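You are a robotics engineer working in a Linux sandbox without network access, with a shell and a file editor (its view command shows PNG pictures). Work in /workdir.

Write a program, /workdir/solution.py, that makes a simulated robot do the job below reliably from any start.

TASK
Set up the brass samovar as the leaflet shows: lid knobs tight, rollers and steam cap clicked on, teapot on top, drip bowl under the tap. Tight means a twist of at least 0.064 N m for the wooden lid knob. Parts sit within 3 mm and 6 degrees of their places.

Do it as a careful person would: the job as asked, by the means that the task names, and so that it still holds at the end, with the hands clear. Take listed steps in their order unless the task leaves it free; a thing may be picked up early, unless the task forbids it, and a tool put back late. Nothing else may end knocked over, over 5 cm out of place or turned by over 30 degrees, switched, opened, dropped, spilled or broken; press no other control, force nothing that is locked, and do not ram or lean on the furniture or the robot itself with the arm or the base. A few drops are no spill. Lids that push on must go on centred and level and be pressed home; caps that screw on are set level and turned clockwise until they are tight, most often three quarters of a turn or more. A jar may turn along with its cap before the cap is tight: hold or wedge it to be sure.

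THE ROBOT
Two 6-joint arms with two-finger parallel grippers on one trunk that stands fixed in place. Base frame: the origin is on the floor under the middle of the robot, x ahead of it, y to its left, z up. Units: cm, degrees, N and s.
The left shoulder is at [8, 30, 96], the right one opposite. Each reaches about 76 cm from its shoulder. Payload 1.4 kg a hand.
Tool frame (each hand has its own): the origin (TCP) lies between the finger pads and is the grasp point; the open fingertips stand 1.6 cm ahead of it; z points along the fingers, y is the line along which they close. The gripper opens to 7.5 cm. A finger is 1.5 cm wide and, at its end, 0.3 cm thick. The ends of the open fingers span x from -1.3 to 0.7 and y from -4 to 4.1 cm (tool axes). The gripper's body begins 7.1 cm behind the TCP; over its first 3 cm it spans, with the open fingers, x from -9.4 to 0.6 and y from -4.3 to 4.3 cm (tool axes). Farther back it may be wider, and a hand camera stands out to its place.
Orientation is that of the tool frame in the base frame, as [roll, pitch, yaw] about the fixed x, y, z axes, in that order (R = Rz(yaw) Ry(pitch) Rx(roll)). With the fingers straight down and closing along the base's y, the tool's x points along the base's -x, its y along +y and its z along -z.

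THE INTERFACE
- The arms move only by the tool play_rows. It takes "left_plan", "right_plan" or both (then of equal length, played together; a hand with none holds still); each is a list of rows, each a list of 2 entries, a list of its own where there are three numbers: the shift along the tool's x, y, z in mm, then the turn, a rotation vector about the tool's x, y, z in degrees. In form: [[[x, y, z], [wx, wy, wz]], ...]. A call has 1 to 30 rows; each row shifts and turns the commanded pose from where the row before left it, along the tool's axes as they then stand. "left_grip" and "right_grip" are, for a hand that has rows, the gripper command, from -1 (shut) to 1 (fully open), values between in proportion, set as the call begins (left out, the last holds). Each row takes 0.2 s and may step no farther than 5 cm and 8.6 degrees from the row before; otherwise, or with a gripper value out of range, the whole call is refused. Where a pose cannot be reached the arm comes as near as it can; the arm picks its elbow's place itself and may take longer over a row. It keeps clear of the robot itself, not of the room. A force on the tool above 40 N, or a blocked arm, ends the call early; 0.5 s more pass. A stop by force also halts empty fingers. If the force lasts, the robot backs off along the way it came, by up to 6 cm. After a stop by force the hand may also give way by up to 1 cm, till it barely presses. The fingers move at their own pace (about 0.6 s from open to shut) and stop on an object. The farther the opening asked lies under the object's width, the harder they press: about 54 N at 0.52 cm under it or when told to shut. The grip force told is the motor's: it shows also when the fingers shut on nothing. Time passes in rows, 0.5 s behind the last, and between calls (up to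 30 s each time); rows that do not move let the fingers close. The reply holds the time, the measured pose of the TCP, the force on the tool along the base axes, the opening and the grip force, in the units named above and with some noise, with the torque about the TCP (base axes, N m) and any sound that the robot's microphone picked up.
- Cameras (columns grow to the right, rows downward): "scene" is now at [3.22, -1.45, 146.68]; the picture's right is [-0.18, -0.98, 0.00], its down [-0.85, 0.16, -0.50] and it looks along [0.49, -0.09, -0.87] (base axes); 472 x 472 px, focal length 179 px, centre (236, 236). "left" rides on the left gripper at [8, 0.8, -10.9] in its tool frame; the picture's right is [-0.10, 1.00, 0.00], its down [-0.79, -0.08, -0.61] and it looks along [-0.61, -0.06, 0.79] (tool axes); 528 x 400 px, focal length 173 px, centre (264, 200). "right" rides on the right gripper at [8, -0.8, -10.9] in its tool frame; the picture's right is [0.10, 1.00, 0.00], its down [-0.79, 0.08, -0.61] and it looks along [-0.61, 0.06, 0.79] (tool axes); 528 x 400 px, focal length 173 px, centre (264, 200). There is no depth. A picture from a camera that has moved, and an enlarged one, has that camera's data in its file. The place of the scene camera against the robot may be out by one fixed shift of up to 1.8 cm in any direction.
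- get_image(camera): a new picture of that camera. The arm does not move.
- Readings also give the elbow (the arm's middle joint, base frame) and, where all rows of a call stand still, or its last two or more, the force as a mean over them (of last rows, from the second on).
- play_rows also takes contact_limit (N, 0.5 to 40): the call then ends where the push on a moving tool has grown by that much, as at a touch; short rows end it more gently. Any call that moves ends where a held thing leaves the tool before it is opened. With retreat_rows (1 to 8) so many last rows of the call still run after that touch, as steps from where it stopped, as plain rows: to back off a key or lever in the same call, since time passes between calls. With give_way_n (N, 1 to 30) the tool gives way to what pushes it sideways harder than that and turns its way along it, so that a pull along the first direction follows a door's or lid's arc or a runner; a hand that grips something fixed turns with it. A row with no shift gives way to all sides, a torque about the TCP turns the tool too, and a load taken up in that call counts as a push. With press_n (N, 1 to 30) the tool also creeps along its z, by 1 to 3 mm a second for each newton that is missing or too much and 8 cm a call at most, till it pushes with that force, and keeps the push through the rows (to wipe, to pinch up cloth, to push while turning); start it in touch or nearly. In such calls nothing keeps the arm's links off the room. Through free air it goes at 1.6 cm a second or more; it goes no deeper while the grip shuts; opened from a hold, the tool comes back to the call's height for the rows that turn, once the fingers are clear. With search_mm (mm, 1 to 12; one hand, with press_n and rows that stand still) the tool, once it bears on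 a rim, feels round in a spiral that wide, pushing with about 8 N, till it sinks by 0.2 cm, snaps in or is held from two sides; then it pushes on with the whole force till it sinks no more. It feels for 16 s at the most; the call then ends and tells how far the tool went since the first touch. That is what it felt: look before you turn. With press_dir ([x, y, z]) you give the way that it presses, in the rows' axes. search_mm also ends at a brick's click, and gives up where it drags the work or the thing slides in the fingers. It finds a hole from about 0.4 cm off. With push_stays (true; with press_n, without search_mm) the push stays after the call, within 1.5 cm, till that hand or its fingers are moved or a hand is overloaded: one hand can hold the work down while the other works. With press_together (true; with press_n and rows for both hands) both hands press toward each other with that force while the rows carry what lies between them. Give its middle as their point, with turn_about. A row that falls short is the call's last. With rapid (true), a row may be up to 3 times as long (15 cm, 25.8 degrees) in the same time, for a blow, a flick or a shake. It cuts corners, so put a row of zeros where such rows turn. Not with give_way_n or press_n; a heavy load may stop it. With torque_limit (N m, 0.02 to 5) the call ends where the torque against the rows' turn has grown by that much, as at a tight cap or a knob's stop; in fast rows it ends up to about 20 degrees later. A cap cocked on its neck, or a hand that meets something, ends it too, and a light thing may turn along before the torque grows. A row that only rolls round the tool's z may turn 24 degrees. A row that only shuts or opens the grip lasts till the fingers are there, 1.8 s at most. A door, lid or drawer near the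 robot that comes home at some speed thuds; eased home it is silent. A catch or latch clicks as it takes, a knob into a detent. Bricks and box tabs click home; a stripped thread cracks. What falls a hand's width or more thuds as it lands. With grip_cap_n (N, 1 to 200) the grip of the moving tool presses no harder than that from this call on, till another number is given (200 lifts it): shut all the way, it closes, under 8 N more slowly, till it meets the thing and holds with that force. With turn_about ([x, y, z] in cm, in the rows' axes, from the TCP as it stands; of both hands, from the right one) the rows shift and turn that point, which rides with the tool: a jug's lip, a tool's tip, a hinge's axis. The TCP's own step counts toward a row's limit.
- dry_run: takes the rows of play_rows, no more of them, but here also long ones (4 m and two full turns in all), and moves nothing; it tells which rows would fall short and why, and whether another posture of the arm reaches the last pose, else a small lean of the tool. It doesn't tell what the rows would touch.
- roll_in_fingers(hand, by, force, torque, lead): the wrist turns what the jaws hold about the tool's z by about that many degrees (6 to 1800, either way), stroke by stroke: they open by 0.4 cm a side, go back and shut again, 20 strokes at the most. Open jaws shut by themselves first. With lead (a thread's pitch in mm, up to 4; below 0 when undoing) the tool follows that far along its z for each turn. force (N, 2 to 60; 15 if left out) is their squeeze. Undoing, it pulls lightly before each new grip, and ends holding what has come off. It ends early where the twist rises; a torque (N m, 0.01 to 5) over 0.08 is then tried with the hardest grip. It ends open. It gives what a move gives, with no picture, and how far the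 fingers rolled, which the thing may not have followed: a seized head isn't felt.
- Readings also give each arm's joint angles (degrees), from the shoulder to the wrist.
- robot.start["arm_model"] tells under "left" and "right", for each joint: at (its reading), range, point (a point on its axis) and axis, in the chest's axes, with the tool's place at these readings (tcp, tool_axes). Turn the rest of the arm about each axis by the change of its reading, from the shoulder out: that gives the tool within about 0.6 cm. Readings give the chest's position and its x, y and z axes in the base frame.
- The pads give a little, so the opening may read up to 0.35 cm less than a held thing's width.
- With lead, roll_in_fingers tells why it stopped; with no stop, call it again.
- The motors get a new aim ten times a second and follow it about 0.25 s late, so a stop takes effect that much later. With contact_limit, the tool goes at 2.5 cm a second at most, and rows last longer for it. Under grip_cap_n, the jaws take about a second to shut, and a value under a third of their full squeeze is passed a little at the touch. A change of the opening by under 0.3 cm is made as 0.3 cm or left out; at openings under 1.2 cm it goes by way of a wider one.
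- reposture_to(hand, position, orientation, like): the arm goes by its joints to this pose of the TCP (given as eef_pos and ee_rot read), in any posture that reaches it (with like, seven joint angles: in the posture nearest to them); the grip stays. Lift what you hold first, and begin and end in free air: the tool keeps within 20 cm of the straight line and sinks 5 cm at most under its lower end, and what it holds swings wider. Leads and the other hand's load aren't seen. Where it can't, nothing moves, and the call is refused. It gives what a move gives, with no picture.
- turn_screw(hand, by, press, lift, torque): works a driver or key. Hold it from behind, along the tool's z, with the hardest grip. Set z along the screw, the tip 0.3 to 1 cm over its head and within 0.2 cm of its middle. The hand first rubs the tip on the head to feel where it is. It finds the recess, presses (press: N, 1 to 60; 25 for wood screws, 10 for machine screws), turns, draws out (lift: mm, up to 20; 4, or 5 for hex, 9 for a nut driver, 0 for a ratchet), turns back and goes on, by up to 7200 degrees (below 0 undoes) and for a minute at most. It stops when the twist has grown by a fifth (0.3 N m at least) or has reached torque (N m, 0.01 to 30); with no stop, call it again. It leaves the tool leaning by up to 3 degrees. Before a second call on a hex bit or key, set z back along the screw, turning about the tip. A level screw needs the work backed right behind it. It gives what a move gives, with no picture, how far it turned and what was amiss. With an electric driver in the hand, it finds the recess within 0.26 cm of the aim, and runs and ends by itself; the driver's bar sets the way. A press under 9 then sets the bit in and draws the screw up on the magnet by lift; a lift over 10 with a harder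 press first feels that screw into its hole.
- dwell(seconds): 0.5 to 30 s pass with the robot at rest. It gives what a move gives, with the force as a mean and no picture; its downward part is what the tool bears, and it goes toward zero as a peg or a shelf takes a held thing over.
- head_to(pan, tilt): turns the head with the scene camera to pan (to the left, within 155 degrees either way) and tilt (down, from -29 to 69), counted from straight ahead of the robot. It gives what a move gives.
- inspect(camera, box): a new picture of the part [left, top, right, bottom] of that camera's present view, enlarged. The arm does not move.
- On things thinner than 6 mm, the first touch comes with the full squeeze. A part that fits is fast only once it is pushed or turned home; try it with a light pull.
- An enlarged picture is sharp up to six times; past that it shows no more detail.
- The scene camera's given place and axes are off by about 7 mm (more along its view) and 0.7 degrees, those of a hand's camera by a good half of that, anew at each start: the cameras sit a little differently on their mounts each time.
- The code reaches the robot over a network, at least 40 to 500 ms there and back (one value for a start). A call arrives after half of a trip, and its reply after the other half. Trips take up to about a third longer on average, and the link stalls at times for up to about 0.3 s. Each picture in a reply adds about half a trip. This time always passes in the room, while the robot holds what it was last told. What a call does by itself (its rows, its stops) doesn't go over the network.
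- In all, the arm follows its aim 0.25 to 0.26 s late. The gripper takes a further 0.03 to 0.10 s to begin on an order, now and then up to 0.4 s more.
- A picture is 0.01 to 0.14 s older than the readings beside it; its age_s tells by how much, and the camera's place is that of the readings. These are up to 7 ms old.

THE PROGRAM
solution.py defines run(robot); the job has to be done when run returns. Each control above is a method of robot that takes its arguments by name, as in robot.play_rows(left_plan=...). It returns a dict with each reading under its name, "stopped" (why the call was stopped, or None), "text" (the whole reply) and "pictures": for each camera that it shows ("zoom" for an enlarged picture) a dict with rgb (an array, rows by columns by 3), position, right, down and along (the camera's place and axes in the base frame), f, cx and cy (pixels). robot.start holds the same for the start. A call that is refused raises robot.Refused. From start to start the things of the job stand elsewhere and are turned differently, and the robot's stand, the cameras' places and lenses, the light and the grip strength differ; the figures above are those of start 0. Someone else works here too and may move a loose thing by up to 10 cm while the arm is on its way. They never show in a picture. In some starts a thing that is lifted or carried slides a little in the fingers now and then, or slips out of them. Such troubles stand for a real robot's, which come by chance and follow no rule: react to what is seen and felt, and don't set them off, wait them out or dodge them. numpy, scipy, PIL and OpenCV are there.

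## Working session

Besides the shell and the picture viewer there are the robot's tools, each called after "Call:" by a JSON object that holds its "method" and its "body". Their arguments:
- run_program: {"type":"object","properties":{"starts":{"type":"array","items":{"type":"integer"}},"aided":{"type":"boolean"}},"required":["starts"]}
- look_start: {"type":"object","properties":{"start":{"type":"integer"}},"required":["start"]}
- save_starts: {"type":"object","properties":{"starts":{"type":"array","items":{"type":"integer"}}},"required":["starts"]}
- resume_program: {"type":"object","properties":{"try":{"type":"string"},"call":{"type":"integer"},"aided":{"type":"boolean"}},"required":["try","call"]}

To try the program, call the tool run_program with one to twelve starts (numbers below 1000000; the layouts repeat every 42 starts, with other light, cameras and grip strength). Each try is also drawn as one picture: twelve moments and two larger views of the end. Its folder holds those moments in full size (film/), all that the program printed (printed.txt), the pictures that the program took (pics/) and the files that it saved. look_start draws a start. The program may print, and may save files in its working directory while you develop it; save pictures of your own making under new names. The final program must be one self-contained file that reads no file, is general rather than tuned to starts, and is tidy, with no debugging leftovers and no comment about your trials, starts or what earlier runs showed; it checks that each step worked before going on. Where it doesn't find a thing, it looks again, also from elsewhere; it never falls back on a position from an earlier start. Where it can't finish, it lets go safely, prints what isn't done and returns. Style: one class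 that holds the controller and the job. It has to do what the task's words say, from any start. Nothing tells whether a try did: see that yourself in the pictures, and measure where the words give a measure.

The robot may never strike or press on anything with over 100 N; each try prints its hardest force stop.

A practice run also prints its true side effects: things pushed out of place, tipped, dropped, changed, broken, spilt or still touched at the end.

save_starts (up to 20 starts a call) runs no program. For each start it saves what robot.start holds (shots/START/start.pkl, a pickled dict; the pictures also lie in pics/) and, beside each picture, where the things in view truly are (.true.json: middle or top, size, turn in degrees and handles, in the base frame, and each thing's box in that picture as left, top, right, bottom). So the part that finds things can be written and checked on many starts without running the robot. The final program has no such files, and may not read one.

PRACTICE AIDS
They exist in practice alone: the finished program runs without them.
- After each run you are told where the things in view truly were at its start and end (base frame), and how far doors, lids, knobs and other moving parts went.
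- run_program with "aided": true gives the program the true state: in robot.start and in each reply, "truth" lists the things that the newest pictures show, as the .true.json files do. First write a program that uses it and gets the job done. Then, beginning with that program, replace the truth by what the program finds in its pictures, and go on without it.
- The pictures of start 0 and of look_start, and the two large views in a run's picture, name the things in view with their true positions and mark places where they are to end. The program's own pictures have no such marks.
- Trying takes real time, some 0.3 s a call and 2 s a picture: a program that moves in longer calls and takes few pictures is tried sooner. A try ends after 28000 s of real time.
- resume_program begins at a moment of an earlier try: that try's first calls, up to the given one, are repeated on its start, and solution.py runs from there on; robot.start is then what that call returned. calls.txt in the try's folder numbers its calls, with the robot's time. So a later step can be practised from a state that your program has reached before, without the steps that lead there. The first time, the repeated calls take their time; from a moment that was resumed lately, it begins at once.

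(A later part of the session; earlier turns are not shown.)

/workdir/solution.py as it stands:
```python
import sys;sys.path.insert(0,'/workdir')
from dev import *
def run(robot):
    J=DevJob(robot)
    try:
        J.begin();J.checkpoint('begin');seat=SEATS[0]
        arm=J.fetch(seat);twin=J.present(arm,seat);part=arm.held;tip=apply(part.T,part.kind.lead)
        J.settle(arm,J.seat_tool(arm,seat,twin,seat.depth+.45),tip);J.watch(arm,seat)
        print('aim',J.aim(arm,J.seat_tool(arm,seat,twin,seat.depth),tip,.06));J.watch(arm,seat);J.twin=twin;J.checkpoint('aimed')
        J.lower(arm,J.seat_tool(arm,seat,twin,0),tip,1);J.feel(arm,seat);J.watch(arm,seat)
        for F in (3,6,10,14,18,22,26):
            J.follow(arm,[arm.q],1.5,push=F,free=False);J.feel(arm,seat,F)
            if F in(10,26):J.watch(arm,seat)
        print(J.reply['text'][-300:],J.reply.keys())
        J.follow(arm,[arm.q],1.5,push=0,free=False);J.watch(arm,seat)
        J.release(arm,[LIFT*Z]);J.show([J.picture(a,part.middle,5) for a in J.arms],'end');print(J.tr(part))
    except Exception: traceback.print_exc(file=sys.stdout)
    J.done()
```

```bash
cd /workdir && wc -l src/*.py dev.py dv.py && ls runs
```

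```text
  120 src/a_geom.py
  135 src/b_shape.py
  159 src/c_parts.py
  273 src/d_fit.py
  160 src/e_arm.py
   42 src/f_head.py
  126 src/g_see.py
  110 src/h_move.py
  132 src/i_plan.py
  117 src/j_look.py
  134 src/k_job.py
   74 dev.py
   64 dv.py
 1646 total
002_start0
003_start0
004_start0
005_start0
006_start0
007_start0
008_start0
008_start1
008_start11
008_start18
008_start19
008_start3
008_start4
008_start7
009_start0
010_start0
011_start0
011_start1
011_start18
012_start0
```

```bash
cd /workdir && cat src/a_geom.py src/b_shape.py src/c_parts.py
```

```text
"""Sets up a brass samovar as its leaflet shows, with two arms and three cameras.

Every part has a shape model whose edges are fitted to the pictures. That gives the true pose of
the parts and of the hands, which the arms' own readings miss by millimetres and degrees.
Units are cm, degrees and N; poses are 4x4 matrices in the base frame unless told otherwise.
"""
import itertools
from functools import cached_property

import cv2
import numpy as np
from scipy.spatial import ConvexHull, cKDTree
from scipy.spatial.transform import Rotation

X, Y, Z = np.eye(3)
inv, norm = np.linalg.inv, np.linalg.norm
RANDOM = np.random.default_rng(1)


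# ---------------------------------------------------------------- geometry

def unit(v):
    v = np.asarray(v, float)
    return v / (norm(v, axis=-1, keepdims=True) + 1e-12)


def turn(vector):
    """Rotation matrix of a rotation vector in degrees."""
    return cv2.Rodrigues(np.radians(np.asarray(vector, float)))[0]


def rotvec(R):
    return np.degrees(Rotation.from_matrix(R[:3, :3]).as_rotvec())


def pose(position=(0, 0, 0), R=None):
    T = np.eye(4)
    T[:3, 3] = position
    if R is not None:
        T[:3, :3] = R
    return T


def upright(position, yaw=0):
    return pose(position, turn(Z * yaw))


def shifted(T, shift):
    return pose(shift) @ T


def turned(T, vector, pivot):
    R = turn(vector)
    return pose(pivot + R @ (T[:3, 3] - pivot), R @ T[:3, :3])


def apply(T, points):
    return np.asarray(points, float) @ T[:3, :3].T + T[:3, 3]


def heading(v):
    return np.degrees(np.arctan2(v[1], v[0]))


def wrap(angle, period=360):
    return (angle + period / 2) % period - period / 2


def angle_between(a, b):
    return np.degrees(np.arctan2(norm(np.cross(a, b)), np.dot(a, b)))


def swing(a, b):
    """The smallest rotation vector that takes direction a to b."""
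    return unit(np.cross(a, b)) * angle_between(a, b)


def across(axis):
    """Two unit vectors square to the axis and to each other."""
    a = unit(np.cross(axis, X if abs(axis[0]) < 0.8 else Y))
    return a, np.cross(axis, a)


def twist(T):
    return np.r_[T[:3, 3], rotvec(T)]


def untwist(v):
    """The pose, or poses, of a shift and a rotation vector."""
    v = np.asarray(v, float)
    T = np.tile(np.eye(4), v.shape[:-1] + (1, 1))
    T[..., :3, 3] = v[..., :3]
    T[..., :3, :3] = Rotation.from_rotvec(np.radians(v[..., 3:])).as_matrix()
    return T


def adjoint(T):
    """Takes a small twist in the axes of T to the parent's axes."""
    R, A = T[:3, :3], np.zeros((6, 6))
    A[:3, :3] = A[3:, 3:] = R
    A[:3, 3:] = np.radians(np.cross(T[:3, 3], R.T).T)
    return A


def spins(angles):
    return untwist(np.outer(angles, np.r_[0, 0, 0, Z]))


def box_distance(points, low, high):
    beyond = np.maximum(np.subtract(low, points), np.subtract(points, high))
    return norm(np.maximum(beyond, 0), axis=-1) + np.minimum(beyond.max(-1), 0)


def first(items):
    return items[0]


def camera_pose(picture):
    U, _, V = np.linalg.svd(np.c_[picture['right'], picture['down'], picture['along']])
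    return pose(picture['position'], U @ V)

# ---------------------------------------------------------------- shapes

class Shape:
    """A solid made of turned pieces and convex blocks; it tells where its edges show."""

    def __init__(self, spacing):
        self.spacing = spacing
        self.cones, self.blocks = np.zeros((0, 9)), []
        self.creases, self.sides = np.zeros((0, 14)), np.zeros((0, 16))
        self.cloud = np.zeros((0, 3))

    def _count(self, length):
        return int(np.ceil(length / self.spacing))

    def lathe(self, profile, at=(0, 0, 0), axis=Z, rims=True):
        """A turned piece. The profile of (radius, height) runs up the outside, then inward."""
        profile, at, axis = np.array(profile, float), np.array(at, float), unit(axis)
        steps = np.diff(profile, axis=0)
        normals = unit(steps[:, ::-1] * [1, -1])
        e1, e2 = across(axis)
        for (r, h), step, n in zip(profile, steps, normals):
            rise = step[1] if abs(step[1]) > 1e-3 else 1e-3
            self.cones = np.vstack([self.cones, np.r_[at + h * axis, axis, rise, r, step[0] / rise]])
            if n[0] > 0.05:
                count = self._count(norm(step))
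                rows = [np.r_[at + (h + k * step[1]) * axis, axis, r + k * step[0], n, step, side, 0, 0, 0, 0]
                        for k in (np.arange(count) + 0.5) / count for side in (-1, 1)]
                self.sides = np.vstack([self.sides, rows])
        for (r, h), n1, n2 in zip(profile[1:], normals, normals[1:]):
            if not rims or n1[0] * n2[1] - n1[1] * n2[0] <= 0:
                continue
            angles = np.linspace(0, 2 * np.pi, max(12, self._count(2 * np.pi * r)), endpoint=False)
            out = np.outer(np.cos(angles), e1) + np.outer(np.sin(angles), e2)
            rows = np.c_[at + h * axis + r * out, np.cross(axis, out), n1[0] * out + n1[1] * axis,
                         n2[0] * out + n2[1] * axis, np.full(len(out), n1 @ n2 < 0.72), np.zeros(len(out))]
            self.creases = np.vstack([self.creases, rows])
        for a, b in zip(profile, profile[1:]):
            for r, h in np.linspace(a, b, self._count(norm(b - a)) + 1):
                angles = np.linspace(0, 2 * np.pi, 1 + self._count(2 * np.pi * r), endpoint=False)[:, None]
                self.cloud = np.vstack([self.cloud, at + h * axis + r * (np.cos(angles) * e1 + np.sin(angles) * e2)])
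        return self

    def tube(self, points, radii):
        points = np.array(points, float)
        radii = np.broadcast_to(radii, len(points))
        for a, b, ra, rb in zip(points, points[1:], radii, radii[1:]):
            self.lathe([(ra, 0), (rb, norm(b - a))], a, b - a, rims=False)
        return self

    def block(self, points, edges=True):
        """The convex hull of the points."""
        points = np.array(points, float)
        hull = ConvexHull(points)
        self.blocks.append(np.unique(hull.equations.round(5), axis=0))
        for a, b, c in points[hull.simplices]:
            n = self._count(min(max(norm(b - a), norm(c - a)), 40 * self.spacing))
            u, v = np.triu_indices(n + 1)
            self.cloud = np.vstack([self.cloud, a + np.outer(u, b - a) / n + np.outer(n - v, c - a) / n])
        pairs = [(i, j) for i, near in enumerate(hull.neighbors) for j in near if j > i]
        for i, j in pairs if edges else []:
            n1, n2 = hull.equations[[i, j], :3]
            a, b = points[np.intersect1d(hull.simplices[i], hull.simplices[j])]
            count = self._count(norm(b - a))
            if n1 @ n2 < 0.999:
                rows = [np.r_[a + k * (b - a), unit(b - a), n1, n2, n1 @ n2 < 0.72, 0]
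                        for k in (np.arange(count) + 0.5) / count]
                self.creases = np.vstack([self.creases, rows])
        return self

    def box(self, xs, ys, zs, edges=True):
        return self.block(list(itertools.product(xs, ys, zs)), edges)

    @cached_property
    def middle(self):
        return (self.cloud.min(0) + self.cloud.max(0)) / 2

    @cached_property
    def reach(self):
        return norm(self.cloud - self.middle, axis=1).max() + 0.05

    @cached_property
    def surface(self):
        """Points spread evenly over the solid."""
        return self.cloud[np.unique(np.floor(self.cloud / (0.7 * self.spacing)), axis=0, return_index=True)[1]]

    def edges(self, eye):
        """Points, tangents and outward normals of the edges that face the eye, and which are outlines."""
        c, s = self.creases, self.sides
        facing = [((eye - c[:, :3]) * c[:, k:k + 3]).sum(1) > 0 for k in (6, 9)]
        outline = facing[0] != facing[1]
        shown = outline | (facing[0] & (c[:, 12] > 0))
        axis, to_eye = s[:, 3:6], eye - s[:, :3]
        height = (to_eye * axis).sum(1)
        level = to_eye - height[:, None] * axis
        cos = (s[:, 7] * s[:, 6] - s[:, 8] * height) / (s[:, 7] * norm(level, axis=1) + 1e-9)
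        sin = np.sqrt(np.clip(1 - cos ** 2, 0, 1)) * s[:, 11]
        out = cos[:, None] * unit(level) + sin[:, None] * np.cross(axis, unit(level))
        keep = np.r_[shown, np.abs(cos) < 0.98]
        self.last = keep
        self.every = np.vstack([c[:, :3], s[:, :3] + s[:, 6:7] * out])
        return (self.every[keep],
                np.vstack([c[:, 3:6], unit(s[:, 9:10] * out + s[:, 10:11] * axis)])[keep],
                np.vstack([unit(c[:, 6:9] + c[:, 9:12]), s[:, 7:8] * out + s[:, 8:9] * axis])[keep],
                np.r_[outline, np.ones(len(s), bool)][keep])

    def hides(self, eye, points):
        """Which of the points the solid hides from the eye."""
        hidden = np.zeros(len(points), bool)
        middle, reach = self.middle, self.reach
        rays = points - eye
        along = np.clip(rays @ (middle - eye) / (rays ** 2).sum(1), 0, 1)
        near = norm(eye + along[:, None] * rays - middle, axis=1) < reach
        rays, hit = rays[near], np.zeros(near.sum(), bool)
        if not len(rays):
            return hidden
        with np.errstate(divide='ignore', invalid='ignore'):
            if len(self.cones):
                offset, axis = eye - self.cones[:, :3], self.cones[:, 3:6]
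                rise, radius, slope = self.cones[:, 6:].T
                h0, dh = (offset * axis).sum(1), rays @ axis.T
                r0, dr = radius + slope * h0, slope * dh
                a = (rays ** 2).sum(1)[:, None] - dh ** 2 - dr ** 2
                b = rays @ offset.T - h0 * dh - r0 * dr
                root = np.sqrt(b * b - a * ((offset ** 2).sum(1) - h0 ** 2 - r0 ** 2))
                for t in ((-b - root) / a, (-b + root) / a):
                    k = (h0 + t * dh) / rise
                    hit |= ((t > 0) & (t < 1) & (k >= 0) & (k <= 1)).any(1)
            for planes in self.blocks:
                rate = rays @ planes[:, :3].T + 1e-12
                t = -(planes[:, :3] @ eye + planes[:, 3]) / rate
                hit |= np.where(rate < 0, t, 0).max(1).clip(0) < np.where(rate > 0, t, 1).min(1).clip(None, 1)
        hidden[near] = hit
        return hidden



# ---------------------------------------------------------------- the things of the job
# A part's origin is the middle of its foot. The samovar's tap and the lid's vent point along -x.

def samovar_shape():
    shape = Shape(0.3).box((-5.42, 5.42), (-5.42, 5.42), (1.3, 1.9))
    shape.lathe([(4.4, 1.9), (4.4, 2.58), (2.78, 3.24), (2.78, 5.28), (2.95, 5.84), (5.22, 6.66), (6.55, 8.49),
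                 (6.76, 12.04), (6.58, 15.35), (6.12, 16.86), (6.53, 17.13), (6.53, 17.23), (5.92, 17.23), (5.92, 9),
                 (2.18, 9), (2.18, 20.5), (1.88, 20.64), (1.81, 20.64), (1.81, 9)])
    for sx, sy in itertools.product((-1, 1), repeat=2):
        xs = (2.61 * sx, 3.05 * sx)
        shape.box(xs, (5.6 * sy, 10.08 * sy), (14.11, 14.67))
        shape.box(xs, (9.73 * sy, 10.08 * sy), (14.67, 15.37)).box(xs, (8.73 * sy, 9.08 * sy), (14.67, 15.37))
    shape.lathe([(0, 6.86), (0.72, 6.86), (1.08, 7.3), (1.08, 9.64), (0.65, 9.64), (0.65, 7.4)], (-9.82, 0, 0))
    shape.tube([(-6, 0, 8.22), (-9.2, 0, 8.22)], 0.62)
    return shape.tube([(-10.8, 0, 8.22), (-12.02, 0, 8.22), (-12.4, 0, 7.57), (-12.87, 0, 6.06)], 0.47)


def lid_shape():
    shape = Shape(0.25).lathe([(5.4, 0), (5.64, 0), (5.64, 0.5), (6.6, 0.5), (6.6, 0.8), (4.5, 1.1), (2.7, 1.3),
                               (2.7, 2.21), (2.59, 2.44), (2.27, 2.44), (2.27, 0.6), (5.4, 0.6)])
    shape.spacing = 0.13
    for y in (-4.61, 4.61):
        shape.lathe([(0.23, 1.1), (0.23, 1.96), (0.16, 2.06), (0, 2.06)], (0, y, 0))
    return shape.lathe([(0.4, 1.1), (0.4, 1.75), (0.32, 1.87), (0, 1.87)], (-4.63, 0, 0))


def key_shape():
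    shape = Shape(0.15).lathe([(0, 0), (0.34, 0), (0.47, 0.27), (0.47, 2.1), (0.84, 2.1), (0.84, 2.29), (0.36, 2.53),
                               (0.25, 3.4), (0, 3.4)])
    a = np.arange(13) * np.pi / 6
    for y, z in ((-0.92, 4.07), (0.92, 4.07), (0, 5.2)):
        shape.tube(np.c_[0 * a, y + 0.7 * np.cos(a), z + 0.7 * np.sin(a)], 0.21)
    return shape


def teapot_shape():
    shape = Shape(0.25).lathe([(0, 0), (2.65, 0), (2.65, 0.62), (3.9, 1.8), (4.33, 2.98), (3.7, 5.07), (2.3, 5.98),
                               (2.52, 6.58), (2.56, 6.8), (2.2, 6.8), (2.1, 6.1), (3.8, 3), (0, 0.5)])
    handle = (3.25, 5.09), (5.3, 5.61), (6.32, 5.48), (7.08, 4.02), (6.26, 3.13), (4.22, 2.16)
    shape.tube([(0, -y, z) for y, z in handle], 0.4)
    return shape.tube([(0, 3.86, 2.41), (0, 5.43, 3.5), (0, 6.07, 5.32), (0, 7.32, 6.66)], 0.56)


def cutting_board_shape():
    shape = Shape(0.5).box((-9.95, 9.95), (-13.95, 13.95), (0.05, 0.92)).box((-8, -3), (9.85, 12.65), (1, 1.4))
    shape.spacing = 0.25
    return shape.lathe([(1.3, 1.4), (1.3, 2.6), (0.6, 2.6), (0.6, 1.4)], (-5.5, 11.25, 0))


# A finger's cross-sections in the tool frame: z, from x, to x, from y, to y.
FINGER_SECTIONS = np.array([(-5, -7.78, 0.58, 0.29, 2.28), (-3.2, -4.84, 0.56, 0.21, 1.54), (-1.3, -2.91, 0.54, 0, 0.75),
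                            (1.15, -1.02, 0.55, 0, 0.28), (1.6, -0.5, 0.47, 0, 0.26)])


def finger_spheres():
    spheres = []
    for z in (1.46, 1.1, 0.6, 0, -0.7, -1.5, -2.5, -3.7, -5.1):
        x0, x1, y0, y1 = (np.interp(z, FINGER_SECTIONS[:, 0], column) for column in FINGER_SECTIONS.T[1:])
        r = (y1 - y0) / 2
        spheres += [(x, y0 + r, z, r) for x in np.linspace(x0 + r, x1 - r, 5)]
    return np.array(spheres)


def finger_shape(side):
    shape = Shape(0.2)
    for pair in zip(FINGER_SECTIONS, FINGER_SECTIONS[1:]):
        shape.block([(x, side * y, s[0]) for s in pair for x in s[1:3] for y in s[3:]])
    c = shape.creases
    shape.creases = c[((abs(c[:, 5]) > 0.1) | (c[:, 2] > 1.59)) & (c[:, 12] > 0)]
    return shape


SAMOVAR, CUTTING_BOARD = samovar_shape(), cutting_board_shape()
BOARD_HALF = np.array([10, 14])
GREEN_BOARD = Shape(0.5).box((-9.92, 9.92), (-13.92, 13.92), (0.05, 0.92))
TABLE_SIZE, TABLE_HEIGHT = np.array([80.0, 121.6]), 74.0
TABLE = Shape(1.5).box((0, TABLE_SIZE[0]), (-TABLE_SIZE[1] / 2, TABLE_SIZE[1] / 2), (-3, -0.12))
LEAFLET = Shape(1).block([(x, y, z) for x, z in ((0, 0), (15.3, 26.5), (19.3, 0)) for y in (-21, 21)])
FINGERS = finger_shape(-1), finger_shape(1)
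PALM = Shape(3).box((-10, 1), (-6.2, 6.2), (-9.3, -5), False).box((-7.4, -1.4), (-3, 3), (-21, -9), False)
FOREARM = Shape(5).block([(x, y, z + k) for x, z in ((-3, 0), (27, 6)) for y in (-4, 4) for k in (-4, 4)], False)
WRIST = Shape(5).box((0, 11), (-3.5, 3.5), (-3.5, 10), False)


class Grip:
    """A way to pinch a part: where, along which line, how wide it is there and how far up the fingers."""

    def __init__(self, middle, closing, width, depth=1.1, spare=1.5, cost=0.0):
        self.middle, self.closing, self.width = np.array(middle, float), closing, width
        self.depth, self.opening, self.cost = depth, min(width + spare, 7.5), cost

    def tool(self, pitch, side):
        """The tool's pose in the part's frame, leaning by the pitch from the part's axis."""
        y = side * self.closing
        R = turn(-pitch * y) @ np.c_[np.cross(y, -Z), y, -Z]
        return pose(self.middle, R) @ pose((0.03, 0, -self.depth))


class Kind:
    """A kind of part.

    rests are the tilts at which it can lie. period is the turn about its axis that leaves it the
    same (0: any). A hold is a grip with a pose of the tool; twins are moves that leave the part the same.
    """

    def __init__(self, name, colour, shape, grips, rests=(0,), period=0, reversible=False, weight=0.0):
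        self.name, self.colour, self.shape, self.weight = name, colour, shape, weight
        self.lead = shape.middle if reversible else np.zeros(3)
        self.rests, self.period, self.reversible = rests, period, reversible
        self.twins = spins(np.arange(0, 360, period or 15))
        if reversible:
            self.twins = np.vstack([self.twins, turned(np.eye(4), 180 * X, shape.middle) @ self.twins])
        pitches = np.arange(-180, 180, 7.5) if len(rests) > 1 else np.arange(-30, 91, 5) + rests[0]
        holds = [(grip, spin @ grip.tool(pitch, side)) for grip in grips for pitch in pitches
                 for spin in spins(np.arange(0, 360, 15) if period == 360 else [0])
                 for side in ((1, -1) if grip.middle[:2].any() else (1,))]
        self.grips, self.tools = [grip for grip, _ in holds], np.array([tool for _, tool in holds])

    def resting(self, tilt, yaw):
        """Its pose at rest, with its middle over the origin."""
        R = turn(Z * yaw) @ turn(Y * tilt)
        return pose((R @ -self.shape.middle) * [1, 1, 0] - Z * (self.shape.cloud @ R[2]).min(), R)

    def yaws(self, tilt, step):
        """The turns that make it look different at this tilt."""
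        return np.arange(0, (self.period or 1) if tilt % 180 == 0 else 180 if self.reversible else 360, step)


def lathe(spacing, *profile):
    return Shape(spacing).lathe(profile)


ROLLER = Kind('handle roller', 'wood', lathe(
    0.15, (0, 0), (0.22, 0), (0.22, 0.6), (0.68, 0.6), (0.85, 1.7), (0.85, 4.6), (0.68, 5.7), (0.22, 5.7),
    (0.22, 6.3), (0, 6.3)), [Grip((0, 0, 3.15), Y, 1.7, 1.15)], rests=(90,), reversible=True)
KEY = Kind('tap key', 'brass', key_shape(), [Grip((0, 0, 4.6), X, 0.42, 0.7, 2), Grip((0, 0, 4.07), Y, 3.66, 1.3, cost=0.5)],
           rests=(0, 99), period=180)
LID = Kind('ring lid', 'brass', lid_shape(), [Grip((0, 0, 2.15), Y, 5.4)], period=360)
KNOB = Kind('lid knob', 'wood', lathe(
    0.1, (0.25, 0), (0.77, 0), (0.77, 0.29), (0.56, 0.5), (0.98, 0.85), (1.1, 1.83), (0.85, 2.27), (0, 2.42)),
    [Grip((0, 0, 1.5), Y, 2.15, spare=1)], rests=(0, 87, 180))
STEAM_CAP = Kind('steam cap', 'brass', lathe(0.1, (0.4, 0), (0.75, 0), (0.75, 1), (0.52, 1.39), (0, 1.5)),
                 [Grip((0, 0, 0.9), Y, 1.5)], rests=(0, 90))
FLUE_CAP = Kind('flue cap', 'brass', lathe(
    0.13, (0, 0), (1.65, 0), (1.65, 0.6), (2.26, 0.6), (2.26, 0.85), (1.25, 1.15), (0.4, 1.4), (0.4, 1.62), (0.77, 1.65),
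    (0.77, 2.22), (0.55, 2.44), (0, 2.5)), [Grip((0, 0, 2.15), Y, 1.55)])
CROWN = Kind('crown', 'brass', lathe(
    0.25, (2.75, 0), (2.96, 0), (2.96, 4.46), (3.68, 5.21), (3.68, 6), (3.33, 6), (3.33, 5.34), (2.75, 5.34), (2.75, 0)),
    [Grip((3.5, 0, 6.15), X, 0.37, spare=1.3)])
TEAPOT = Kind('teapot', 'china', teapot_shape(), [Grip((0, 0, 6.7), Y, 5.1)], period=360)
TEAPOT_LID = Kind('teapot lid', 'china', lathe(
    0.13, (0, 0), (2, 0), (2, 0.6), (2.62, 0.6), (2.62, 0.78), (1.31, 1.32), (0.41, 1.46), (0.41, 1.85), (0.71, 1.9),
    (0.71, 2.53), (0.5, 2.72), (0, 2.8)), [Grip((0, 0, 2.3), Y, 1.42)])
BOWL = Kind('drip bowl', 'brass', lathe(
    0.2, (0, 0), (1.7, 0), (1.7, 0.25), (2.67, 1.45), (2.9, 3), (2.71, 3), (2.47, 1.5), (1.5, 0.35), (0, 0.35)),
    [Grip((0, 0, 2.6), Y, 5.8), Grip((2.78, 0, 2.8), X, 0.2, cost=0.5)])
KINDS = (LID, TEAPOT, CROWN, BOWL, TEAPOT_LID, FLUE_CAP, ROLLER, ROLLER, KEY, KNOB, KNOB, STEAM_CAP)
```

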